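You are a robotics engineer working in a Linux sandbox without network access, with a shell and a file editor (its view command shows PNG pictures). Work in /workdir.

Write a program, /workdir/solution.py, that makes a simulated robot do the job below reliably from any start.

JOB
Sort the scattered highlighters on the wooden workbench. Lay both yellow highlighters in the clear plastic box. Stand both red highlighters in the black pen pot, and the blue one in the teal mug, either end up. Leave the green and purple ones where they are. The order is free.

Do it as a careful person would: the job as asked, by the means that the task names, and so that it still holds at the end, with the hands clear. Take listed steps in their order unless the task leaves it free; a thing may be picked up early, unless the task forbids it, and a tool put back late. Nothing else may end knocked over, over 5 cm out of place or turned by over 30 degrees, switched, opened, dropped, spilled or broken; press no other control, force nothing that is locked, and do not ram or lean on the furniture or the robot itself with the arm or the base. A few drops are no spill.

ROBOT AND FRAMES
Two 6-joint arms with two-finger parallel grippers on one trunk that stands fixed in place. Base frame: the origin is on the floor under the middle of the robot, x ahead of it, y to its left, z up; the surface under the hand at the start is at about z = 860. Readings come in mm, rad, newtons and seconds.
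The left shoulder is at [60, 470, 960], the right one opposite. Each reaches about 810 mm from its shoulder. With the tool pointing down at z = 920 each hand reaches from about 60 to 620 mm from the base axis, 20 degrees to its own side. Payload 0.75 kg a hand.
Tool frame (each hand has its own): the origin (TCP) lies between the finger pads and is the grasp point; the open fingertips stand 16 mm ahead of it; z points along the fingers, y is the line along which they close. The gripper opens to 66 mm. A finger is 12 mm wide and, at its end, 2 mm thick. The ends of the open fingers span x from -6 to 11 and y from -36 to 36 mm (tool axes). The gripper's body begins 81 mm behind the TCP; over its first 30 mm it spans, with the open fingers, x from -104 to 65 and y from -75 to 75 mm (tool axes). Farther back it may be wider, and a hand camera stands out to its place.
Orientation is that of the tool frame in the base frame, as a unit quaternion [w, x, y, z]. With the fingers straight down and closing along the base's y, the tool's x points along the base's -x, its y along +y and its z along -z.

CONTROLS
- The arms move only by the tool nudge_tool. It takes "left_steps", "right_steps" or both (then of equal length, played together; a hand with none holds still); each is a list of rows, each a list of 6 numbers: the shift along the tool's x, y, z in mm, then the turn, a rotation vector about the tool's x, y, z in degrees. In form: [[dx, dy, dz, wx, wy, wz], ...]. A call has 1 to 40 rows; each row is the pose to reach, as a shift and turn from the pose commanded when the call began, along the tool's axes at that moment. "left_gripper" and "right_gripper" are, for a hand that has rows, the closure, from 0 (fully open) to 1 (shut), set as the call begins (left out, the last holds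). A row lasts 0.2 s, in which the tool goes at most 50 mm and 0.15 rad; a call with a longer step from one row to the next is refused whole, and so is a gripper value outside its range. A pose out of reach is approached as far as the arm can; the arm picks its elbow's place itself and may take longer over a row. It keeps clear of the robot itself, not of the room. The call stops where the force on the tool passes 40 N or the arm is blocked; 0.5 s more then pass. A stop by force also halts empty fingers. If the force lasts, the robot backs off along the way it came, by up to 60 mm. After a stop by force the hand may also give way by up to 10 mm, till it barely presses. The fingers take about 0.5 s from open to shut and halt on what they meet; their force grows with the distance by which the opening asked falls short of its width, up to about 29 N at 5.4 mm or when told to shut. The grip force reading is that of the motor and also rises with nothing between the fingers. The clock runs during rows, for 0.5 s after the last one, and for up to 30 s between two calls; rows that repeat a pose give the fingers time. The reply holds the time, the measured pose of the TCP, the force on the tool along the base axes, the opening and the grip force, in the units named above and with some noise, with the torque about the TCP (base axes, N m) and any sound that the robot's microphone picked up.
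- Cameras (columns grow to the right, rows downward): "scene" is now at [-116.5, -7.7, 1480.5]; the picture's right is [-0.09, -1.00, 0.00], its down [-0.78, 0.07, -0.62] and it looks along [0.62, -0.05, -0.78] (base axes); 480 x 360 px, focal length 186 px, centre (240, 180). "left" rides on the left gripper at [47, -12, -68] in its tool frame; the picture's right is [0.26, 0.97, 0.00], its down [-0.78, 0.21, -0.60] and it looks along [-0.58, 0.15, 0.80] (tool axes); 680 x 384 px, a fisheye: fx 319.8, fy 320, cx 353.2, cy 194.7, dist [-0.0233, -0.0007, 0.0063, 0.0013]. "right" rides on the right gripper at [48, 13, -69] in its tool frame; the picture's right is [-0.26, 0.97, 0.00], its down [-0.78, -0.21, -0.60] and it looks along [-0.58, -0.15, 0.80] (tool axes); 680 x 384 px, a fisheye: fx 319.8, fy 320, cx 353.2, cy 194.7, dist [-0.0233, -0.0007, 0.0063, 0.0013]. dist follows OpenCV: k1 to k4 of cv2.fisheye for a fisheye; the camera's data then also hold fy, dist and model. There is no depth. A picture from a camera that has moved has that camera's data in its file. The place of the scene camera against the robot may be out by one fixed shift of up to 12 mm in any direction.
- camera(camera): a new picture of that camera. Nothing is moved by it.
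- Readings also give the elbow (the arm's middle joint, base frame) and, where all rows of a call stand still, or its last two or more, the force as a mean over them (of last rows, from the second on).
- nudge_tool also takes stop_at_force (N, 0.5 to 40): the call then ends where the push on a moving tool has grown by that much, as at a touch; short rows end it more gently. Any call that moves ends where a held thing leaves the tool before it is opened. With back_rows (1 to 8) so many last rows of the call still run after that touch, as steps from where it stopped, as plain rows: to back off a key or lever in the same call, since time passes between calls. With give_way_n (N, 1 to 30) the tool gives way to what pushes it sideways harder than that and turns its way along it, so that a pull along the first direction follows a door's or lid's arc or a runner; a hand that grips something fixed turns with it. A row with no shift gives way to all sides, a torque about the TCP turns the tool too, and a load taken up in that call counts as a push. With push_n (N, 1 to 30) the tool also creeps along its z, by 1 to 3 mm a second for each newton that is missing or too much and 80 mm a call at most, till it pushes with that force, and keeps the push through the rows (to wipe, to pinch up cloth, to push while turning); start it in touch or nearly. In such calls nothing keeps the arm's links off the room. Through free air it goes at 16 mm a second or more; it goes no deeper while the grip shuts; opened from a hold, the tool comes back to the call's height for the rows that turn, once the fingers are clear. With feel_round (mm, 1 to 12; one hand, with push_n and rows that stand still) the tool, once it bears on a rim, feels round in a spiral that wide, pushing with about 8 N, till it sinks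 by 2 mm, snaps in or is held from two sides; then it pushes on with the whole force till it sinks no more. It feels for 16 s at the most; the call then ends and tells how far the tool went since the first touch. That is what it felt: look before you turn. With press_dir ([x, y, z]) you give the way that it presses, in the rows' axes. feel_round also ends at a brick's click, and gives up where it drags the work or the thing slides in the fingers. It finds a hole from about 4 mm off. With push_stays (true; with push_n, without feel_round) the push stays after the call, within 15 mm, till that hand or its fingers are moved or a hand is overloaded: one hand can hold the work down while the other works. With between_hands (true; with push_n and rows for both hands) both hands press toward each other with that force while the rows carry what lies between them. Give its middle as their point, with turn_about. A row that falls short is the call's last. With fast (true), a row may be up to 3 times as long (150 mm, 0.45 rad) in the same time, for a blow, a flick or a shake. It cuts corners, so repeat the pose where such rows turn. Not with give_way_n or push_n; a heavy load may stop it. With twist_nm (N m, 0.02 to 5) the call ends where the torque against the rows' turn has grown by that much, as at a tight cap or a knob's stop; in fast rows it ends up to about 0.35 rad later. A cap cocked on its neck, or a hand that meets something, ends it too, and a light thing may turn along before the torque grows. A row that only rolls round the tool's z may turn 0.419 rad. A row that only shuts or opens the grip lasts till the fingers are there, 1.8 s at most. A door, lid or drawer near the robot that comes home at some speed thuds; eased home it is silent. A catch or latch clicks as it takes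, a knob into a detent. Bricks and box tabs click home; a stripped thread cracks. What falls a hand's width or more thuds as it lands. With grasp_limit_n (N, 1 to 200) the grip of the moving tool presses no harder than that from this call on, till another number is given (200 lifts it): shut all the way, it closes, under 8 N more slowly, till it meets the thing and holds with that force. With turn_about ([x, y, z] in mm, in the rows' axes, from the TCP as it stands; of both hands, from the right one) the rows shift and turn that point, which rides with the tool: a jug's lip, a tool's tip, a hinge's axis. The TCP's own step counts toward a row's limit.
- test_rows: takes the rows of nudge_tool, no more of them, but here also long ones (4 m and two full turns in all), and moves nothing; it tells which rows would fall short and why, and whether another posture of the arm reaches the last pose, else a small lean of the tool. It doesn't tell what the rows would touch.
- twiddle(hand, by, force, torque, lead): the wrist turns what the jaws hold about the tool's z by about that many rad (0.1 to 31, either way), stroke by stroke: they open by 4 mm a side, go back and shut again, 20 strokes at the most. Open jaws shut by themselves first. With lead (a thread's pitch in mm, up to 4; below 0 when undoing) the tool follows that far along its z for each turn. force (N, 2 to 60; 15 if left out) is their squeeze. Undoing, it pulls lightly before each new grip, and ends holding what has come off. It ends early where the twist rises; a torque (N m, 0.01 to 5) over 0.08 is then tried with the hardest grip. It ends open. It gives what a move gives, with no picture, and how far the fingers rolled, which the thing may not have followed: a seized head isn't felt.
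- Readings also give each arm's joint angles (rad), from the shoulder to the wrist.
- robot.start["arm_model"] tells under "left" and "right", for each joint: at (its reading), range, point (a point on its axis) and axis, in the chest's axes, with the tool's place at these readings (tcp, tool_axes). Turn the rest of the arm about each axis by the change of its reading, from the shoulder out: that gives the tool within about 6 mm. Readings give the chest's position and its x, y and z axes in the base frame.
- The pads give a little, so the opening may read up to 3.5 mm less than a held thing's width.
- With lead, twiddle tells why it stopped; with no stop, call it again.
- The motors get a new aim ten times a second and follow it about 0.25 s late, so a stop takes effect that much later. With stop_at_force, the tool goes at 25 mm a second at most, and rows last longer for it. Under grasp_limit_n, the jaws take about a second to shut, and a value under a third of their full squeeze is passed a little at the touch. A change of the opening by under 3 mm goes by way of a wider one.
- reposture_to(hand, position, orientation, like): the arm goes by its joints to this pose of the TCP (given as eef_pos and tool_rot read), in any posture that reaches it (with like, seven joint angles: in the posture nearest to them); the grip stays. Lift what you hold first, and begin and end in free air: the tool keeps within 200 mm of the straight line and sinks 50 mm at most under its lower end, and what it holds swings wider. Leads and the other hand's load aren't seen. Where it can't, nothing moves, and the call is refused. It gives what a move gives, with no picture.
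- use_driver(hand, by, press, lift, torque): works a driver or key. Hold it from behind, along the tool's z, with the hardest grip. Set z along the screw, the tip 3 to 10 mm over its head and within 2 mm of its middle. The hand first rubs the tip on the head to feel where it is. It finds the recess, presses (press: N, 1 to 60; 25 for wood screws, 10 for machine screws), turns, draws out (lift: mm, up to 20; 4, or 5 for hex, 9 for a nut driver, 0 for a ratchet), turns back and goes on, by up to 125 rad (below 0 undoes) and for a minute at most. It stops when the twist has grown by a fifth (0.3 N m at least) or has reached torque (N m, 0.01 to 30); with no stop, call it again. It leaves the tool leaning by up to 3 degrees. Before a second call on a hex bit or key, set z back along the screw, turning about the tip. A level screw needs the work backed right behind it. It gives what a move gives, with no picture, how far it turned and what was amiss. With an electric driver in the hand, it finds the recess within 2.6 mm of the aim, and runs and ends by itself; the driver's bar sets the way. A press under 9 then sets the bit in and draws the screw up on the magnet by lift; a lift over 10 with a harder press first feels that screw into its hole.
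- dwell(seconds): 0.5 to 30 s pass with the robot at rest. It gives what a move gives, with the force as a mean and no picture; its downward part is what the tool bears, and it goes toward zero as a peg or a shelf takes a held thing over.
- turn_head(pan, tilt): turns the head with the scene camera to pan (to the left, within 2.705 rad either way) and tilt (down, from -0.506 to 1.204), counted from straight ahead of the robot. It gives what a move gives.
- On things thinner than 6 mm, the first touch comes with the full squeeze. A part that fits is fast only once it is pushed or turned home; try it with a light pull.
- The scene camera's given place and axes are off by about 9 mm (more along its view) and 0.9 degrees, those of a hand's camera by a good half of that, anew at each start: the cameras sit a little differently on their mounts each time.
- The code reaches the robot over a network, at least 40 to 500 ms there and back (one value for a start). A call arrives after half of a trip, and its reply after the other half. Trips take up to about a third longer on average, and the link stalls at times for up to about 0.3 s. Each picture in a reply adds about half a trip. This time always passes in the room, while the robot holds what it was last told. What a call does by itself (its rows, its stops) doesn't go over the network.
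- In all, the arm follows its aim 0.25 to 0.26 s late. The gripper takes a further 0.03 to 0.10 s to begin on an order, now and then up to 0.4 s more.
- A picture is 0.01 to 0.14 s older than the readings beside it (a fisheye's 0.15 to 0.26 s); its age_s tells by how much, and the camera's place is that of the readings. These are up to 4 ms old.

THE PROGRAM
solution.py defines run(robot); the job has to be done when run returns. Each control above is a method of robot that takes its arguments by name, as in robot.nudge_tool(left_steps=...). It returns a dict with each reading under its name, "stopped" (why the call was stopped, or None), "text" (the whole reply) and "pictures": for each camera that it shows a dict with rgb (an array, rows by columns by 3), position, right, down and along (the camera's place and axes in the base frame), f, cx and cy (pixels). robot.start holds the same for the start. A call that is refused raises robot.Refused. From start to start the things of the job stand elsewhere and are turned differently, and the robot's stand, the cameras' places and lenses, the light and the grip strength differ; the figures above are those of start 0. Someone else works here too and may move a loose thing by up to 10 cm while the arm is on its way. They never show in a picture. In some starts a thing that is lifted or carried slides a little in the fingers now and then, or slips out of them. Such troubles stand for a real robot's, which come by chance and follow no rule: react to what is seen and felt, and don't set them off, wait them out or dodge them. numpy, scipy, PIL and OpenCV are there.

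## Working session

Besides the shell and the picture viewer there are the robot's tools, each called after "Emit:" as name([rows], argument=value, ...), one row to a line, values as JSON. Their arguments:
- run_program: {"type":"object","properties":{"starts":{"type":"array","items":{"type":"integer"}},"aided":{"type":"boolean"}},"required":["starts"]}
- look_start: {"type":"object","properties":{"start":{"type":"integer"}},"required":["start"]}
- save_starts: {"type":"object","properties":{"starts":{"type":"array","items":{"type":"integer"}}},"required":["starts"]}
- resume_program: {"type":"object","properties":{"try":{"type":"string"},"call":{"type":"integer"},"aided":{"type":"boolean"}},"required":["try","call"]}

Start 0 reads:
time_s: 0.0
left_eef_pos: [271.0, 105.2, 1143.9]
left_tool_rot: [-0.003, 0.001, 1.0, 0.006]
left_ft_force: [-0.7, 0.3, -1.0]
left_torque: [-0.03, 0.0, 0.0]
left_gripper_width: 66.0
left_finger_force: 0.0
left_joint angles: [1.047, 0.305, 0.0, 0.869, 0.0, 1.979, 1.045]
left_elbow: [133.3, 343.7, 1228.9]
right_eef_pos: [268.9, -110.2, 1144.2]
right_tool_rot: [-0.003, 0.0, 1.0, -0.005]
right_ft_force: [-0.2, -1.4, -0.8]
right_torque: [0.0, 0.02, 0.04]
right_gripper_width: 65.9
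right_finger_force: 0.1
right_joint angles: [1.045, 0.279, 0.0, 0.909, 0.0, 1.965, 1.044]
right_elbow: [131.1, -348.3, 1233.5]
chest position: [-0.0, -0.1, 960.2]
chest axes: [[1.0, 0.0, 0.0], [0.0, 1.0, 0.0], [0.0, 0.0, 1.0]]
head pan, tilt: [-0.086, 0.902]
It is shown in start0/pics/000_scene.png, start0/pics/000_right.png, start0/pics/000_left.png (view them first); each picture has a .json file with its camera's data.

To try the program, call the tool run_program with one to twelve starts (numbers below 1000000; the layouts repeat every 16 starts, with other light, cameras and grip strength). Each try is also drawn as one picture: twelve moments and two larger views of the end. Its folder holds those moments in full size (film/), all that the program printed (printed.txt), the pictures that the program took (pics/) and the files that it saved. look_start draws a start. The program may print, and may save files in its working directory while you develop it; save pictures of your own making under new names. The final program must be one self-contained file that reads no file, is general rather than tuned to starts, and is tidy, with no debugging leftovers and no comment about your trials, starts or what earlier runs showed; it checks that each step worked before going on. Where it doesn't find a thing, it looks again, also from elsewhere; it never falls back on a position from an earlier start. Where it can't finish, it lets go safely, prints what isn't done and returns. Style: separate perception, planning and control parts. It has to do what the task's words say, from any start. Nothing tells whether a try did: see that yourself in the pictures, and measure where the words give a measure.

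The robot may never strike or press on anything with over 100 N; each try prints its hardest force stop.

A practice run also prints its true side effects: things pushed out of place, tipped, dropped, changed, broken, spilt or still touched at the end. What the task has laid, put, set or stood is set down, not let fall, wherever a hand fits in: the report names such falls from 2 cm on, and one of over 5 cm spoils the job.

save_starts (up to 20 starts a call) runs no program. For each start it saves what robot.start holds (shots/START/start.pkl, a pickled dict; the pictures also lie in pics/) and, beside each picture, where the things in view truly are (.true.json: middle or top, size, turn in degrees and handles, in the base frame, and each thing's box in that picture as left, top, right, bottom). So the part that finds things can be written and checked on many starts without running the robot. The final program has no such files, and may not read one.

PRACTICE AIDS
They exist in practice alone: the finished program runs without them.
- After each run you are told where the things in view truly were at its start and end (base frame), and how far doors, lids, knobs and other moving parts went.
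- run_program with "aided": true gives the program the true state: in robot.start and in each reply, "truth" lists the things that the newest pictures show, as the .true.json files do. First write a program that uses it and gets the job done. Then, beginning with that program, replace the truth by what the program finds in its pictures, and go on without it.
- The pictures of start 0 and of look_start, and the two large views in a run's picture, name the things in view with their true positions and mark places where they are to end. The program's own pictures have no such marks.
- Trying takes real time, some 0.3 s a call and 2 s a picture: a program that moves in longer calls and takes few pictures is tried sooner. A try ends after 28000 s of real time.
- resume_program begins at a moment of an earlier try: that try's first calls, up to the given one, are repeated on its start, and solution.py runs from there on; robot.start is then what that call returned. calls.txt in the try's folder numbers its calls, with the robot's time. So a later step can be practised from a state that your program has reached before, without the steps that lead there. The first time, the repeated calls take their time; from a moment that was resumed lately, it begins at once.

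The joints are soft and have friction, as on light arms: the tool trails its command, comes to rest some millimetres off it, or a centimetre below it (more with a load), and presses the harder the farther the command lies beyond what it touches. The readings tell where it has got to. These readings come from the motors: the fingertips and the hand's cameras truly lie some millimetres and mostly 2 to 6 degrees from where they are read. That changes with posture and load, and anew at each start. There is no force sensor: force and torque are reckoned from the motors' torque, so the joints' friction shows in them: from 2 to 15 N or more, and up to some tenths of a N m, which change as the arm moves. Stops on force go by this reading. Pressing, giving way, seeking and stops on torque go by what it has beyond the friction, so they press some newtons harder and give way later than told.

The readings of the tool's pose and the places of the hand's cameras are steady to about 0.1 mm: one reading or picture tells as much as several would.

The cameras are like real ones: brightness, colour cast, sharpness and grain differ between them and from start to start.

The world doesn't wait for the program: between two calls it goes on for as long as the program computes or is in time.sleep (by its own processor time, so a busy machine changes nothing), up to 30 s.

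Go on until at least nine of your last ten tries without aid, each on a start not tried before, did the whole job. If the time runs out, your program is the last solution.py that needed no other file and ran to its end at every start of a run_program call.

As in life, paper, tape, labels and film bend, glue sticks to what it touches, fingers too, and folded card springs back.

```bash
cd /workdir; ls -laR . | head -50; cat start0/pics/*.json; nproc; python3 -c "import cv2, scipy, numpy; print(cv2.__version__, scipy.__version__, numpy.__version__)"; pip list 2>/dev/null
```

```text
.:
total 16
drwxr-xr-x  4 agent agent 4096 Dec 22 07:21 .
drwxr-xr-x 22 root  root  4096 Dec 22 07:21 ..
drwxr-xr-x  2 agent agent 4096 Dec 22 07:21 pics
drwxr-xr-x  3 agent agent 4096 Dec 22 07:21 start0

./pics:
total 8
drwxr-xr-x 2 agent agent 4096 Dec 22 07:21 .
drwxr-xr-x 4 agent agent 4096 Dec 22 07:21 ..

./start0:
total 12
drwxr-xr-x 3 agent agent 4096 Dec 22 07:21 .
drwxr-xr-x 4 agent agent 4096 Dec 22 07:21 ..
drwxr-xr-x 2 agent agent 4096 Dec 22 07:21 pics

./start0/pics:
total 884
drwxr-xr-x 2 agent agent   4096 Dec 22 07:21 .
drwxr-xr-x 3 agent agent   4096 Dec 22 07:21 ..
-rw-r--r-- 1 agent agent    269 Jan  1  1970 000_left.json
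-rw-r--r-- 1 agent agent 326613 Jan  1  1970 000_left.png
-rw-r--r-- 1 agent agent    275 Jan  1  1970 000_right.json
-rw-r--r-- 1 agent agent 315713 Jan  1  1970 000_right.png
-rw-r--r-- 1 agent agent    195 Jan  1  1970 000_scene.json
-rw-r--r-- 1 agent agent 236562 Jan  1  1970 000_scene.png
{"position": [224.5, 92.5, 1213.1], "right": [-0.2539, 0.9671, 0.0114], "down": [0.7792, 0.1975, 0.595], "along": [0.5731, 0.16, -0.8037], "f": 319.8, "cx": 353.2, "cy": 194.7, "fy": 320.0, "dist": [-0.0233, -0.0007, 0.0063, 0.0013], "model": "fisheye", "age_s": 0.164}{"position": [221.1, -97.0, 1213.8], "right": [0.2563, 0.9665, -0.0115], "down": [0.7781, -0.1993, 0.5956], "along": [0.5734, -0.1616, -0.8032], "f": 319.8, "cx": 353.2, "cy": 194.7, "fy": 320.0, "dist": [-0.0233, -0.0007, 0.0063, 0.0013], "model": "fisheye", "age_s": 0.204}{"position": [-116.5, -7.7, 1480.5], "right": [-0.085, -0.9964, 0.0], "down": [-0.7816, 0.0667, -0.6202], "along": [0.618, -0.0527, -0.7844], "f": 186.1, "cx": 240.0, "cy": 180.0, "age_s": 0.017}2
4.12.0 1.16.1 2.3.5
```

View /workdir/start0/pics/000_scene.png

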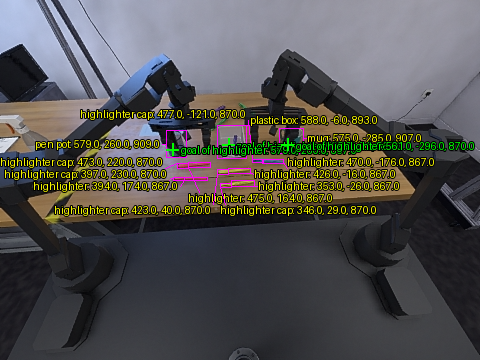

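View /workdir/start0/pics/000_right.png

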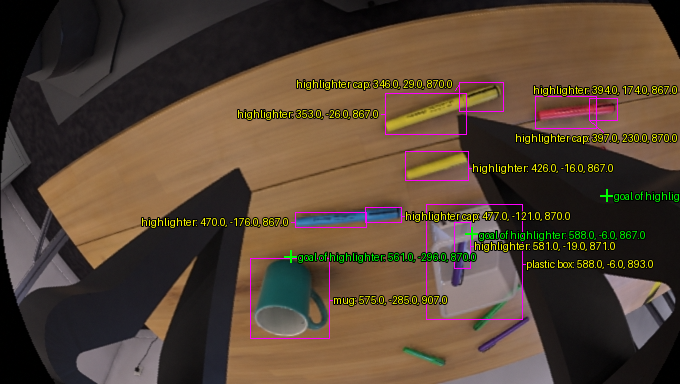

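View /workdir/start0/pics/000_left.png

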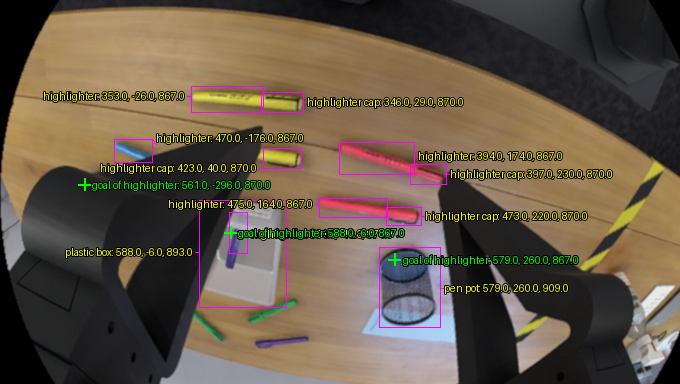

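Emit:
save_starts(starts=[0,1,2,3,4,5,6,7,8,9,10,11,12,13,14,15])

```text
shots/0: start.pkl, pics/000_scene.true.json, pics/000_right.true.json, pics/000_left.true.json
shots/1: start.pkl, pics/000_scene.true.json, pics/000_right.true.json, pics/000_left.true.json
shots/2: start.pkl, pics/000_scene.true.json, pics/000_right.true.json, pics/000_left.true.json
shots/3: start.pkl, pics/000_scene.true.json, pics/000_right.true.json, pics/000_left.true.json
shots/4: start.pkl, pics/000_scene.true.json, pics/000_right.true.json, pics/000_left.true.json
shots/5: start.pkl, pics/000_scene.true.json, pics/000_right.true.json, pics/000_left.true.json
shots/6: start.pkl, pics/000_scene.true.json, pics/000_right.true.json, pics/000_left.true.json
shots/7: start.pkl, pics/000_scene.true.json, pics/000_right.true.json, pics/000_left.true.json
shots/8: start.pkl, pics/000_scene.true.json, pics/000_right.true.json, pics/000_left.true.json
shots/9: start.pkl, pics/000_scene.true.json, pics/000_right.true.json, pics/000_left.true.json
shots/10: start.pkl, pics/000_scene.true.json, pics/000_right.true.json, pics/000_left.true.json
shots/11: start.pkl, pics/000_scene.true.json, pics/000_right.true.json, pics/000_left.true.json
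shots/12: start.pkl, pics/000_scene.true.json, pics/000_right.true.json, pics/000_left.true.json
shots/13: start.pkl, pics/000_scene.true.json, pics/000_right.true.json, pics/000_left.true.json
shots/14: start.pkl, pics/000_scene.true.json, pics/000_right.true.json, pics/000_left.true.json
shots/15: start.pkl, pics/000_scene.true.json, pics/000_right.true.json, pics/000_left.true.json
```

```bash
cd /workdir; ls -R shots/0; cat shots/0/pics/000_scene.true.json; echo; python3 -c "
import pickle
s=pickle.load(open('shots/0/start.pkl','rb'))
for k,v in s.items():
    if k=='pictures':
        for c,p in v.items(): print(c,{a:(b if a!='rgb' else b.shape) for a,b in p.items()})
    else: print(k,repr(v))
"
```

```text
shots/0:
pics
start.pkl

shots/0/pics:
000_left.json
000_left.png
000_left.true.json
000_right.json
000_right.png
000_right.true.json
000_scene.json
000_scene.png
000_scene.true.json
{"time_s": 0.0, "things": [{"name": "highlighter", "centre": [426.0, -16.0, 867.0], "size": [14.0, 14.0, 129.0], "yaw": 5.0, "tilt": 89, "foot_top_z": [856.0, 878.0], "box": [228, 168, 250, 173]}, {"name": "plastic box", "centre": [588.0, -6.0, 893.0], "size": [132.0, 174.0, 66.0], "yaw": -90.0, "tilt": 0, "foot_top_z": [860.0, 926.0], "box": [217, 125, 246, 158]}, {"name": "highlighter", "centre": [353.0, -26.0, 867.0], "size": [14.0, 14.0, 129.0], "yaw": 5.0, "tilt": 89, "foot_top_z": [856.0, 878.0], "box": [231, 180, 254, 186]}, {"name": "highlighter", "centre": [394.0, 174.0, 867.0], "size": [14.0, 14.0, 129.0], "yaw": -5.0, "tilt": 89, "foot_top_z": [856.0, 878.0], "box": [184, 177, 207, 180]}, {"name": "pen pot", "centre": [579.0, 260.0, 909.0], "size": [80.0, 80.0, 98.0], "yaw": 163.0, "tilt": 0, "foot_top_z": [860.0, 958.0], "box": [166, 130, 186, 157]}, {"name": "highlighter",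 "centre": [475.0, 164.0, 867.0], "size": [14.0, 14.0, 129.0], "yaw": 5.0, "tilt": 89, "foot_top_z": [856.0, 878.0], "box": [188, 162, 210, 167]}, {"name": "highlighter", "centre": [470.0, -176.0, 867.0], "size": [14.0, 14.0, 129.0], "yaw": -10.0, "tilt": 89, "foot_top_z": [856.0, 878.0], "box": [262, 159, 283, 163]}, {"name": "mug", "centre": [575.0, -285.0, 907.0], "size": [116.0, 78.0, 95.0], "yaw": 39.0, "tilt": 0, "foot_top_z": [860.0, 955.0], "handles": [[616.0, -251.0, 915.0]], "box": [279, 128, 303, 153]}, {"name": "highlighter cap", "centre": [346.0, 29.0, 870.0], "size": [16.0, 20.0, 48.0], "yaw": 5.0, "tilt": 89, "foot_top_z": [857.0, 883.0], "box": [220, 183, 231, 187]}, {"name": "highlighter cap", "centre": [423.0, 40.0, 870.0], "size": [16.0, 20.0, 48.0], "yaw": 5.0, "tilt": 89, "foot_top_z": [857.0, 883.0], "box": [217, 169, 228, 174]}, {"name": "highlighter cap", "centre": [397.0, 230.0, 870.0], "size": [16.0, 20.0, 48.0], "yaw": -5.0, "tilt": 89, "foot_top_z": [857.0, 883.0], "box": [173, 177, 184, 180]}, {"name": "highlighter cap", "centre": [477.0, -121.0, 870.0], "size": [16.0, 20.0, 48.0], "yaw": -10.0, "tilt": 89, "foot_top_z": [857.0, 883.0], "box": [252, 159, 263, 162]}, {"name": "highlighter cap", "centre": [473.0, 220.0, 870.0], "size": [16.0, 20.0, 48.0], "yaw": 5.0, "tilt": 89, "foot_top_z": [857.0, 883.0], "box": [177, 163, 188, 168]}, {"name": "highlighter", "centre": [581.0, -19.0, 871.0], "size": [14.0, 14.0, 129.0], "yaw": -102.0, "tilt": 89, "foot_top_z": [860.0, 882.0]}]}
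stopped None
text 'time_s: 0.0\nleft_eef_pos: [271.0, 105.2, 1143.9]\nleft_tool_rot: [-0.003, 0.001, 1.0, 0.006]\nleft_ft_force: [-0.7, 0.3, -1.0]\nleft_torque: [-0.03, 0.0, 0.0]\nleft_gripper_width: 66.0\nleft_finger_force: 0.0\nleft_joint angles: [1.047, 0.305, 0.0, 0.869, 0.0, 1.979, 1.045]\nleft_elbow: [133.3, 343.7, 1228.9]\nright_eef_pos: [268.9, -110.2, 1144.2]\nright_tool_rot: [-0.003, 0.0, 1.0, -0.005]\nright_ft_force: [-0.2, -1.4, -0.8]\nright_torque: [0.0, 0.02, 0.04]\nright_gripper_width: 65.9\nright_finger_force: 0.1\nright_joint angles: [1.045, 0.279, 0.0, 0.909, 0.0, 1.965, 1.044]\nright_elbow: [131.1, -348.3, 1233.5]\nchest position: [-0.0, -0.1, 960.2]\nchest axes: [[1.0, 0.0, 0.0], [0.0, 1.0, 0.0], [0.0, 0.0, 1.0]]\nhead pan, tilt: [-0.086, 0.902]'
time_s 0.0
left_eef_pos [271.0, 105.2, 1143.9]
left_tool_rot [-0.003, 0.001, 1.0, 0.006]
left_ft_force [-0.7, 0.3, -1.0]
left_torque [-0.03, 0.0, 0.0]
left_gripper_width 66.0
left_finger_force 0.0
left_joint angles [1.047, 0.305, 0.0, 0.869, 0.0, 1.979, 1.045]
left_elbow [133.3, 343.7, 1228.9]
right_eef_pos [268.9, -110.2, 1144.2]
right_tool_rot [-0.003, 0.0, 1.0, -0.005]
right_ft_force [-0.2, -1.4, -0.8]
right_torque [0.0, 0.02, 0.04]
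right_gripper_width 65.9
right_finger_force 0.1
right_joint angles [1.045, 0.279, 0.0, 0.909, 0.0, 1.965, 1.044]
right_elbow [131.1, -348.3, 1233.5]
chest position [-0.0, -0.1, 960.2]
chest axes [[1.0, 0.0, 0.0], [0.0, 1.0, 0.0], [0.0, 0.0, 1.0]]
head pan, tilt [-0.086, 0.902]
scene {'position': array([-116.5,   -7.7, 1480.5]), 'right': array([-0.085 , -0.9964,  0.    ]), 'down': array([-0.7816,  0.0667, -0.6202]), 'along': array([ 0.618 , -0.0527, -0.7844]), 'f': 186.1, 'cx': 240.0, 'cy': 180.0, 'age_s': 0.017, 'rgb': (360, 480, 3)}
right {'position': array([ 221.1,  -97. , 1213.8]), 'right': array([ 0.2563,  0.9665, -0.0115]), 'down': array([ 0.7781, -0.1993,  0.5956]), 'along': array([ 0.5734, -0.1616, -0.8032]), 'f': 319.8, 'cx': 353.2, 'cy': 194.7, 'fy': 320.0, 'dist': array([-0.0233, -0.0007,  0.0063,  0.0013]), 'model': 'fisheye', 'age_s': 0.204, 'rgb': (384, 680, 3)}
left {'position': array([ 224.5,   92.5, 1213.1]), 'right': array([-0.2539,  0.9671,  0.0114]), 'down': array([0.7792, 0.1975, 0.595 ]), 'along': array([ 0.5731,  0.16  , -0.8037]), 'f': 319.8, 'cx': 353.2, 'cy': 194.7, 'fy': 320.0, 'dist': array([-0.0233, -0.0007,  0.0063,  0.0013]), 'model': 'fisheye', 'age_s': 0.164, 'rgb': (384, 680, 3)}
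arm_model {'left': {'at': [1.04685, 0.30596, 0.0, 0.86952, -0.00017, 1.97938, 1.04493], 'range': [[-3.05433, 3.05433], [-1.81514, 1.22173], [0.0, 0.0], [0.03491, 3.10669], [-3.05433, 3.05433], [-1.8326, 2.19911], [-3.05433, 3.05433]], 'point': [[60.0, 470.0, -48.1], [60.0, 470.0, 0.0], [60.0, 470.0, 0.0], [133.6, 342.6, 268.1], [226.0, 182.7, 345.1], [272.1, 102.8, 383.6], [271.4, 104.1, 278.9]], 'axis': [[0.0, 0.0, -1.0], [0.8659, 0.5002, 0.0], [0.0, 0.0, 0.0], [0.8659, 0.5002, 0.0], [-0.4617, 0.7991, -0.3851], [0.8659, 0.5003, 0.0002], [0.0065, -0.0116, 0.9999]], 'slides': [False, False, False, False, False, False, False], 'tcp': [270.9, 105.2, 183.9], 'tool_axes': [[-1.0, 0.0011, 0.0057], [0.0012, 0.9999, 0.0116], [-0.0057, 0.0116, -0.9999]]}, 'right': {'at': [1.04493, 0.27908, 0.0, 0.90914, 0.0, 1.96472, 1.04388], 'range': [[-3.05433, 3.05433], [-1.81514, 1.22173], [0.0, 0.0], [0.03491, 3.10669], [-3.05433, 3.05433], [-1.8326, 2.19911], [-3.05433, 3.05433]], 'point': [[60.0, -470.0, -48.0], [60.0, -470.0, 0.0], [60.0, -470.0, 0.0], [130.2, -349.0, 272.0], [223.3, -188.6, 346.7], [269.9, -108.3, 384.0], [269.3, -109.4, 279.3]], 'axis': [[0.0, 0.0, 1.0], [-0.8649, 0.5019, 0.0], [0.0, 0.0, 0.0], [-0.8649, 0.5019, 0.0], [0.4657, 0.8024, 0.3733], [-0.8649, 0.5019, 0.0], [-0.0057, -0.0098, -0.9999]], 'slides': [False, False, False, False, False, False, False], 'tcp': [268.8, -110.3, 184.3], 'tool_axes': [[-1.0, -0.0002, 0.0049], [-0.0003, 1.0, -0.0098], [-0.0049, -0.0098, -0.9999]]}}
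```

```bash
cd /workdir; python3 -c "
import pickle,json
import numpy as np
for i in range(16):
    s=pickle.load(open(f'shots/{i}/start.pkl','rb'))
    print('---',i,s['left_eef_pos'],s['right_eef_pos'],s['head pan, tilt'],s['chest position'], s['pictures']['scene']['position'], s['pictures']['scene']['f'],s['pictures']['left']['f'],s['pictures']['left']['cx'],s['pictures']['left']['cy'])
    seen={}
    for c in ['scene','left','right']:
        for t in json.load(open(f'shots/{i}/pics/000_{c}.true.json'))['things']:
            seen[(t['name'],tuple(t['centre']))]=t
    for k in sorted(seen):
        t=seen[k]
        if t['name']!='highlighter cap': print('  ',t['name'],t['centre'],t['size'],t['yaw'],t['tilt'],t['foot_top_z'],t.get('handles',''))
"
python3 -c "
import pickle,cv2,numpy as np
for g in range(4):
    rows=[]
    for i in range(4*g,4*g+4):
        s=pickle.load(open(f'/workdir/shots/{i}/start.pkl','rb'))['pictures']
        sc=np.zeros((384,480,3),np.uint8); sc[:360]=s['scene']['rgb']
        rows.append(np.hstack([sc,s['right']['rgb'],s['left']['rgb']]))
    cv2.imwrite(f'/tmp/m{g}.png',np.vstack(rows)[:,:,::-1])
"
```

```text
--- 0 [271.0, 105.2, 1143.9] [268.9, -110.2, 1144.2] [-0.086, 0.902] [-0.0, -0.1, 960.2] [-116.5   -7.7 1480.5] 186.1 319.8 353.2 194.7
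   highlighter [353.0, -26.0, 867.0] [14.0, 14.0, 129.0] 5.0 89 [856.0, 878.0] 
   highlighter [394.0, 174.0, 867.0] [14.0, 14.0, 129.0] -5.0 89 [856.0, 878.0] 
   highlighter [426.0, -16.0, 867.0] [14.0, 14.0, 129.0] 5.0 89 [856.0, 878.0] 
   highlighter [470.0, -176.0, 867.0] [14.0, 14.0, 129.0] -10.0 89 [856.0, 878.0] 
   highlighter [475.0, 164.0, 867.0] [14.0, 14.0, 129.0] 5.0 89 [856.0, 878.0] 
   highlighter [581.0, -19.0, 871.0] [14.0, 14.0, 129.0] -102.0 89 [860.0, 882.0] 
   mug [575.0, -285.0, 907.0] [116.0, 78.0, 95.0] 39.0 0 [860.0, 955.0] [[616.0, -251.0, 915.0]]
   pen pot [579.0, 260.0, 909.0] [80.0, 80.0, 98.0] 163.0 0 [860.0, 958.0] 
   plastic box [588.0, -6.0, 893.0] [132.0, 174.0, 66.0] -90.0 0 [860.0, 926.0] 
--- 1 [266.1, 115.0, 1144.4] [270.4, -105.2, 1144.4] [0.201, 0.707] [0.0, 0.1, 960.0] [-105.5   20.7 1499.5] 182.4 319.8 353.2 194.7
   highlighter [303.0, -26.0, 867.0] [14.0, 14.0, 129.0] 5.0 89 [856.0, 878.0] 
   highlighter [344.0, 174.0, 867.0] [14.0, 14.0, 129.0] -5.0 89 [856.0, 878.0] 
   highlighter [376.0, -16.0, 867.0] [14.0, 14.0, 129.0] 5.0 89 [856.0, 878.0] 
   highlighter [420.0, -176.0, 867.0] [14.0, 14.0, 129.0] -10.0 89 [856.0, 878.0] 
   highlighter [425.0, 164.0, 867.0] [14.0, 14.0, 129.0] 5.0 89 [856.0, 878.0] 
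   highlighter [531.0, -19.0, 871.0] [14.0, 14.0, 129.0] -102.0 89 [860.0, 882.0] 
   mug [514.0, -232.0, 907.0] [116.0, 78.0, 95.0] 3.0 0 [860.0, 955.0] [[567.0, -229.0, 915.0]]
   pen pot [569.0, 132.0, 909.0] [80.0, 80.0, 98.0] 132.0 0 [860.0, 958.0] 
   plastic box [538.0, -6.0, 893.0] [132.0, 174.0, 66.0] -90.0 0 [860.0, 926.0] 
--- 2 [275.2, 93.2, 1143.8] [305.9, -178.4, 1144.4] [-0.115, 0.916] [-0.1, 0.1, 960.1] [-117.9  -10.3 1479.1] 182.9 319.8 353.2 194.7
   highlighter [303.0, -76.0, 867.0] [14.0, 14.0, 129.0] 5.0 89 [856.0, 878.0] 
   highlighter [344.0, 124.0, 867.0] [14.0, 14.0, 129.0] -5.0 89 [856.0, 878.0] 
   highlighter [376.0, -66.0, 867.0] [14.0, 14.0, 129.0] 5.0 89 [856.0, 878.0] 
   highlighter [420.0, -226.0, 867.0] [14.0, 14.0, 129.0] -10.0 89 [856.0, 878.0] 
   highlighter [425.0, 114.0, 867.0] [14.0, 14.0, 129.0] 5.0 89 [856.0, 878.0] 
   highlighter [550.0, -101.0, 871.0] [14.0, 14.0, 129.0] -97.0 89 [860.0, 882.0] 
   mug [690.0, -227.0, 907.0] [116.0, 78.0, 95.0] -170.0 0 [860.0, 955.0] [[638.0, -237.0, 915.0]]
   pen pot [523.0, 161.0, 909.0] [80.0, 80.0, 98.0] -55.0 0 [860.0, 958.0] 
   plastic box [556.0, -87.0, 893.0] [132.0, 174.0, 66.0] -84.0 0 [860.0, 926.0] 
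--- 3 [268.8, 109.5, 1144.6] [264.2, -119.8, 1144.8] [0.023, 0.719] [0.1, -0.2, 959.9] [-104.2    2.3 1498.2] 219.4 319.8 353.2 194.7
   highlighter [303.0, -26.0, 867.0] [14.0, 14.0, 129.0] 5.0 89 [856.0, 878.0] 
   highlighter [344.0, 174.0, 867.0] [14.0, 14.0, 129.0] -5.0 89 [856.0, 878.0] 
   highlighter [376.0, -16.0, 867.0] [14.0, 14.0, 129.0] 5.0 89 [856.0, 878.0] 
   highlighter [420.0, -176.0, 867.0] [14.0, 14.0, 129.0] -10.0 89 [856.0, 878.0] 
   highlighter [425.0, 164.0, 867.0] [14.0, 14.0, 129.0] 5.0 89 [856.0, 878.0] 
   highlighter [547.0, 17.0, 871.0] [14.0, 14.0, 129.0] -115.0 89 [860.0, 882.0] 
   mug [626.0, -169.0, 907.0] [116.0, 78.0, 95.0] 65.0 0 [860.0, 955.0] [[649.0, -120.0, 915.0]]
   pen pot [603.0, 179.0, 909.0] [80.0, 80.0, 98.0] 152.0 0 [860.0, 958.0] 
   plastic box [557.0, 29.0, 893.0] [132.0, 174.0, 66.0] -102.0 0 [860.0, 926.0] 
--- 4 [271.0, 103.8, 1143.5] [302.0, -185.3, 1145.4] [-0.185, 0.848] [0.0, -0.1, 959.9] [-113.9  -17.5 1485.5] 209.4 319.8 353.2 194.7
   highlighter [303.0, -76.0, 867.0] [14.0, 14.0, 129.0] 5.0 89 [856.0, 878.0] 
   highlighter [344.0, 124.0, 867.0] [14.0, 14.0, 129.0] -5.0 89 [856.0, 878.0] 
   highlighter [376.0, -66.0, 867.0] [14.0, 14.0, 129.0] 5.0 89 [856.0, 878.0] 
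   highlighter [420.0, -226.0, 867.0] [14.0, 14.0, 129.0] -10.0 89 [856.0, 878.0] 
   highlighter [425.0, 114.0, 867.0] [14.0, 14.0, 129.0] 5.0 89 [856.0, 878.0] 
   highlighter [545.0, -58.0, 871.0] [14.0, 14.0, 129.0] -103.0 89 [860.0, 882.0] 
   mug [574.0, -370.0, 907.0] [116.0, 78.0, 95.0] -164.0 0 [860.0, 955.0] [[522.0, -384.0, 915.0]]
   pen pot [530.0, 226.0, 909.0] [80.0, 80.0, 98.0] -109.0 0 [860.0, 958.0] 
   plastic box [553.0, -45.0, 893.0] [132.0, 174.0, 66.0] -91.0 0 [860.0, 926.0] 
--- 5 [267.9, 111.7, 1144.7] [262.5, -124.5, 1144.4] [0.229, 0.791] [0.1, 0.0, 960.0] [-111.1   22.3 1490.9] 196.8 319.8 353.2 194.7
   highlighter [303.0, -26.0, 867.0] [14.0, 14.0, 129.0] 5.0 89 [856.0, 878.0] 
   highlighter [344.0, 174.0, 867.0] [14.0, 14.0, 129.0] -5.0 89 [856.0, 878.0] 
   highlighter [376.0, -16.0, 867.0] [14.0, 14.0, 129.0] 5.0 89 [856.0, 878.0] 
   highlighter [420.0, -176.0, 867.0] [14.0, 14.0, 129.0] -10.0 89 [856.0, 878.0] 
   highlighter [425.0, 164.0, 867.0] [14.0, 14.0, 129.0] 5.0 89 [856.0, 878.0] 
   highlighter [565.0, 7.0, 871.0] [14.0, 14.0, 129.0] 80.0 89 [860.0, 882.0] 
   mug [635.0, -223.0, 907.0] [116.0, 78.0, 95.0] 90.0 0 [860.0, 955.0] [[635.0, -169.0, 915.0]]
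   pen pot [609.0, 209.0, 909.0] [80.0, 80.0, 98.0] -178.0 0 [860.0, 958.0] 
   plastic box [558.0, -7.0, 893.0] [132.0, 174.0, 66.0] 92.0 0 [860.0, 926.0] 
--- 6 [282.5, 66.5, 1143.7] [307.9, -175.1, 1144.2] [-0.286, 0.663] [0.0, -0.2, 960.1] [-105.4  -29.9 1504.1] 185.6 319.8 353.2 194.7
   highlighter [303.0, -76.0, 867.0] [14.0, 14.0, 129.0] 5.0 89 [856.0, 878.0] 
   highlighter [344.0, 124.0, 867.0] [14.0, 14.0, 129.0] -5.0 89 [856.0, 878.0] 
   highlighter [376.0, -66.0, 867.0] [14.0, 14.0, 129.0] 5.0 89 [856.0, 878.0] 
   highlighter [420.0, -226.0, 867.0] [14.0, 14.0, 129.0] -10.0 89 [856.0, 878.0] 
   highlighter [425.0, 114.0, 867.0] [14.0, 14.0, 129.0] 5.0 89 [856.0, 878.0] 
   highlighter [518.0, -54.0, 871.0] [14.0, 14.0, 129.0] -99.0 89 [860.0, 882.0] 
   mug [536.0, -285.0, 907.0] [116.0, 78.0, 95.0] 136.0 0 [860.0, 955.0] [[498.0, -247.0, 915.0]]
   pen pot [542.0, 139.0, 909.0] [80.0, 80.0, 98.0] 5.0 0 [860.0, 958.0] 
   plastic box [525.0, -40.0, 893.0] [132.0, 174.0, 66.0] -86.0 0 [860.0, 926.0] 
--- 7 [266.5, 115.5, 1143.9] [274.3, -94.1, 1143.6] [0.084, 0.731] [-0.0, -0.1, 960.0] [-105.2    8.5 1497.1] 196.0 319.8 353.2 194.7
   highlighter [303.0, -26.0, 867.0] [14.0, 14.0, 129.0] 5.0 89 [856.0, 878.0] 
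   highlighter [344.0, 174.0, 867.0] [14.0, 14.0, 129.0] -5.0 89 [856.0, 878.0] 
   highlighter [376.0, -16.0, 867.0] [14.0, 14.0, 129.0] 5.0 89 [856.0, 878.0] 
   highlighter [420.0, -176.0, 867.0] [14.0, 14.0, 129.0] -10.0 89 [856.0, 878.0] 
   highlighter [425.0, 164.0, 867.0] [14.0, 14.0, 129.0] 5.0 89 [856.0, 878.0] 
   highlighter [536.0, -15.0, 871.0] [14.0, 14.0, 129.0] -13.0 89 [860.0, 882.0] 
   mug [542.0, -222.0, 907.0] [116.0, 78.0, 95.0] 133.0 0 [860.0, 955.0] [[505.0, -183.0, 915.0]]
   pen pot [525.0, 162.0, 909.0] [80.0, 80.0, 98.0] 2.0 0 [860.0, 958.0] 
   plastic box [523.0, -7.0, 893.0] [132.0, 174.0, 66.0] -1.0 0 [860.0, 926.0] 
--- 8 [296.3, 193.9, 1145.3] [282.5, -66.7, 1143.4] [0.202, 0.922] [0.1, 0.1, 959.9] [-119.5   18.  1478.6] 192.8 319.8 353.2 194.7
   highlighter [303.0, 74.0, 867.0] [14.0, 14.0, 129.0] 5.0 89 [856.0, 878.0] 
   highlighter [344.0, 274.0, 867.0] [14.0, 14.0, 129.0] -5.0 89 [856.0, 878.0] 
   highlighter [376.0, 84.0, 867.0] [14.0, 14.0, 129.0] 5.0 89 [856.0, 878.0] 
   highlighter [420.0, -76.0, 867.0] [14.0, 14.0, 129.0] -10.0 89 [856.0, 878.0] 
   highlighter [425.0, 264.0, 867.0] [14.0, 14.0, 129.0] 5.0 89 [856.0, 878.0] 
   highlighter [564.0, 46.0, 871.0] [14.0, 14.0, 129.0] 175.0 89 [860.0, 882.0] 
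   mug [509.0, -174.0, 907.0] [116.0, 78.0, 95.0] 73.0 0 [860.0, 955.0] [[525.0, -123.0, 915.0]]
   pen pot [605.0, 308.0, 909.0] [80.0, 80.0, 98.0] 132.0 0 [860.0, 958.0] 
   plastic box [578.0, 40.0, 893.0] [132.0, 174.0, 66.0] -172.0 0 [860.0, 926.0] 
--- 9 [271.4, 102.7, 1143.9] [261.4, -125.1, 1145.1] [-0.127, 0.911] [-0.1, -0.0, 959.9] [-117.6  -11.5 1479.7] 203.7 319.8 353.2 194.7
   highlighter [303.0, -26.0, 867.0] [14.0, 14.0, 129.0] 5.0 89 [856.0, 878.0] 
   highlighter [344.0, 174.0, 867.0] [14.0, 14.0, 129.0] -5.0 89 [856.0, 878.0] 
   highlighter [376.0, -16.0, 867.0] [14.0, 14.0, 129.0] 5.0 89 [856.0, 878.0] 
   highlighter [420.0, -176.0, 867.0] [14.0, 14.0, 129.0] -10.0 89 [856.0, 878.0] 
   highlighter [425.0, 164.0, 867.0] [14.0, 14.0, 129.0] 5.0 89 [856.0, 878.0] 
   highlighter [559.0, -86.0, 871.0] [14.0, 14.0, 129.0] -12.0 89 [860.0, 882.0] 
   mug [612.0, -295.0, 907.0] [116.0, 78.0, 95.0] -116.0 0 [860.0, 955.0] [[588.0, -343.0, 915.0]]
   pen pot [533.0, 256.0, 909.0] [80.0, 80.0, 98.0] 81.0 0 [860.0, 958.0] 
   plastic box [545.0, -79.0, 893.0] [132.0, 174.0, 66.0] 0.0 0 [860.0, 926.0] 
--- 10 [310.8, 170.8, 1144.6] [272.3, -99.8, 1143.9] [-0.112, 0.738] [-0.0, 0.0, 959.8] [-105.9  -11.2 1496.2] 191.8 319.8 353.2 194.7
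   highlighter [303.0, -26.0, 867.0] [14.0, 14.0, 129.0] 5.0 89 [856.0, 878.0] 
   highlighter [344.0, 174.0, 867.0] [14.0, 14.0, 129.0] -5.0 89 [856.0, 878.0] 
   highlighter [376.0, -16.0, 867.0] [14.0, 14.0, 129.0] 5.0 89 [856.0, 878.0] 
   highlighter [420.0, -176.0, 867.0] [14.0, 14.0, 129.0] -10.0 89 [856.0, 878.0] 
   highlighter [425.0, 164.0, 867.0] [14.0, 14.0, 129.0] 5.0 89 [856.0, 878.0] 
   highlighter [563.0, -47.0, 871.0] [14.0, 14.0, 129.0] -14.0 89 [860.0, 882.0] 
   mug [642.0, -203.0, 907.0] [116.0, 78.0, 95.0] -158.0 0 [860.0, 955.0] [[593.0, -223.0, 915.0]]
   pen pot [548.0, 282.0, 909.0] [80.0, 80.0, 98.0] -113.0 0 [860.0, 958.0] 
   plastic box [550.0, -39.0, 893.0] [132.0, 174.0, 66.0] -1.0 0 [860.0, 926.0] 
--- 11 [270.2, 107.6, 1143.5] [274.2, -95.3, 1143.6] [0.106, 0.731] [0.1, 0.2, 959.9] [-105.5   10.9 1497. ] 203.5 319.8 353.2 194.7
   highlighter [303.0, -26.0, 867.0] [14.0, 14.0, 129.0] 5.0 89 [856.0, 878.0] 
   highlighter [344.0, 174.0, 867.0] [14.0, 14.0, 129.0] -5.0 89 [856.0, 878.0] 
   highlighter [376.0, -16.0, 867.0] [14.0, 14.0, 129.0] 5.0 89 [856.0, 878.0] 
   highlighter [420.0, -176.0, 867.0] [14.0, 14.0, 129.0] -10.0 89 [856.0, 878.0] 
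   highlighter [425.0, 164.0, 867.0] [14.0, 14.0, 129.0] 5.0 89 [856.0, 878.0] 
   highlighter [538.0, 26.0, 871.0] [14.0, 14.0, 129.0] 83.0 89 [860.0, 882.0] 
   mug [725.0, -169.0, 907.0] [116.0, 78.0, 95.0] 6.0 0 [860.0, 955.0] [[778.0, -163.0, 915.0]]
   pen pot [557.0, 172.0, 909.0] [80.0, 80.0, 98.0] -143.0 0 [860.0, 958.0] 
   plastic box [532.0, 12.0, 893.0] [132.0, 174.0, 66.0] 96.0 0 [860.0, 926.0] 
--- 12 [270.6, 105.8, 1143.9] [294.6, -196.8, 1145.2] [-0.072, 0.705] [-0.1, 0.0, 959.9] [-103.7   -7.5 1499.6] 200.8 319.8 353.2 194.7
   highlighter [303.0, -76.0, 867.0] [14.0, 14.0, 129.0] 5.0 89 [856.0, 878.0] 
   highlighter [344.0, 124.0, 867.0] [14.0, 14.0, 129.0] -5.0 89 [856.0, 878.0] 
   highlighter [376.0, -66.0, 867.0] [14.0, 14.0, 129.0] 5.0 89 [856.0, 878.0] 
   highlighter [420.0, -226.0, 867.0] [14.0, 14.0, 129.0] -10.0 89 [856.0, 878.0] 
   highlighter [425.0, 114.0, 867.0] [14.0, 14.0, 129.0] 5.0 89 [856.0, 878.0] 
   highlighter [564.0, -40.0, 871.0] [14.0, 14.0, 129.0] 77.0 89 [860.0, 882.0] 
   mug [523.0, -278.0, 907.0] [116.0, 78.0, 95.0] -80.0 0 [860.0, 955.0] [[532.0, -331.0, 915.0]]
   pen pot [582.0, 83.0, 909.0] [80.0, 80.0, 98.0] 148.0 0 [860.0, 958.0] 
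   plastic box [556.0, -53.0, 893.0] [132.0, 174.0, 66.0] 89.0 0 [860.0, 926.0] 
--- 13 [270.9, 104.3, 1144.6] [256.4, -136.1, 1165.1] [0.042, 0.808] [-0.1, -0.0, 960.1] [-109.7    4.2 1489.2] 216.7 319.8 353.2 194.7
   highlighter [303.0, -26.0, 867.0] [14.0, 14.0, 129.0] 5.0 89 [856.0, 878.0] 
   highlighter [344.0, 174.0, 867.0] [14.0, 14.0, 129.0] -5.0 89 [856.0, 878.0] 
   highlighter [376.0, -16.0, 867.0] [14.0, 14.0, 129.0] 5.0 89 [856.0, 878.0] 
   highlighter [420.0, -176.0, 867.0] [14.0, 14.0, 129.0] -10.0 89 [856.0, 878.0] 
   highlighter [425.0, 164.0, 867.0] [14.0, 14.0, 129.0] 5.0 89 [856.0, 878.0] 
   highlighter [553.0, -24.0, 871.0] [14.0, 14.0, 129.0] -109.0 89 [860.0, 882.0] 
   mug [665.0, -257.0, 907.0] [116.0, 78.0, 95.0] 74.0 0 [860.0, 955.0] [[680.0, -206.0, 915.0]]
   pen pot [664.0, 178.0, 909.0] [80.0, 80.0, 98.0] -83.0 0 [860.0, 958.0] 
   plastic box [562.0, -11.0, 893.0] [132.0, 174.0, 66.0] -97.0 0 [860.0, 926.0] 
--- 14 [278.6, 83.7, 1144.1] [297.0, -193.4, 1166.9] [-0.11, 0.916] [0.0, -0.1, 960.1] [-117.9   -9.9 1479.1] 208.0 319.8 353.2 194.7
   highlighter [303.0, -76.0, 867.0] [14.0, 14.0, 129.0] 5.0 89 [856.0, 878.0] 
   highlighter [344.0, 124.0, 867.0] [14.0, 14.0, 129.0] -5.0 89 [856.0, 878.0] 
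   highlighter [376.0, -66.0, 867.0] [14.0, 14.0, 129.0] 5.0 89 [856.0, 878.0] 
   highlighter [420.0, -226.0, 867.0] [14.0, 14.0, 129.0] -10.0 89 [856.0, 878.0] 
   highlighter [425.0, 114.0, 867.0] [14.0, 14.0, 129.0] 5.0 89 [856.0, 878.0] 
   highlighter [556.0, -92.0, 871.0] [14.0, 14.0, 129.0] -104.0 89 [860.0, 882.0] 
   mug [551.0, -316.0, 907.0] [116.0, 78.0, 95.0] -83.0 0 [860.0, 955.0] [[557.0, -369.0, 915.0]]
   pen pot [538.0, 192.0, 909.0] [80.0, 80.0, 98.0] -180.0 0 [860.0, 958.0] 
   plastic box [564.0, -79.0, 893.0] [132.0, 174.0, 66.0] -92.0 0 [860.0, 926.0] 
--- 15 [309.2, 173.0, 1144.9] [277.4, -85.5, 1144.0] [0.049, 0.813] [0.1, -0.0, 960.0] [-110.1    4.8 1488.8] 212.4 319.8 353.2 194.7
   highlighter [303.0, -26.0, 867.0] [14.0, 14.0, 129.0] 5.0 89 [856.0, 878.0] 
   highlighter [344.0, 174.0, 867.0] [14.0, 14.0, 129.0] -5.0 89 [856.0, 878.0] 
   highlighter [376.0, -16.0, 867.0] [14.0, 14.0, 129.0] 5.0 89 [856.0, 878.0] 
   highlighter [420.0, -176.0, 867.0] [14.0, 14.0, 129.0] -10.0 89 [856.0, 878.0] 
   highlighter [425.0, 164.0, 867.0] [14.0, 14.0, 129.0] 5.0 89 [856.0, 878.0] 
   highlighter [561.0, -7.0, 871.0] [14.0, 14.0, 129.0] 88.0 89 [860.0, 882.0] 
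   mug [540.0, -201.0, 907.0] [116.0, 78.0, 95.0] -136.0 0 [860.0, 955.0] [[502.0, -238.0, 915.0]]
   pen pot [550.0, 259.0, 909.0] [80.0, 80.0, 98.0] 129.0 0 [860.0, 958.0] 
   plastic box [556.0, -21.0, 893.0] [132.0, 174.0, 66.0] 100.0 0 [860.0, 926.0] 
```

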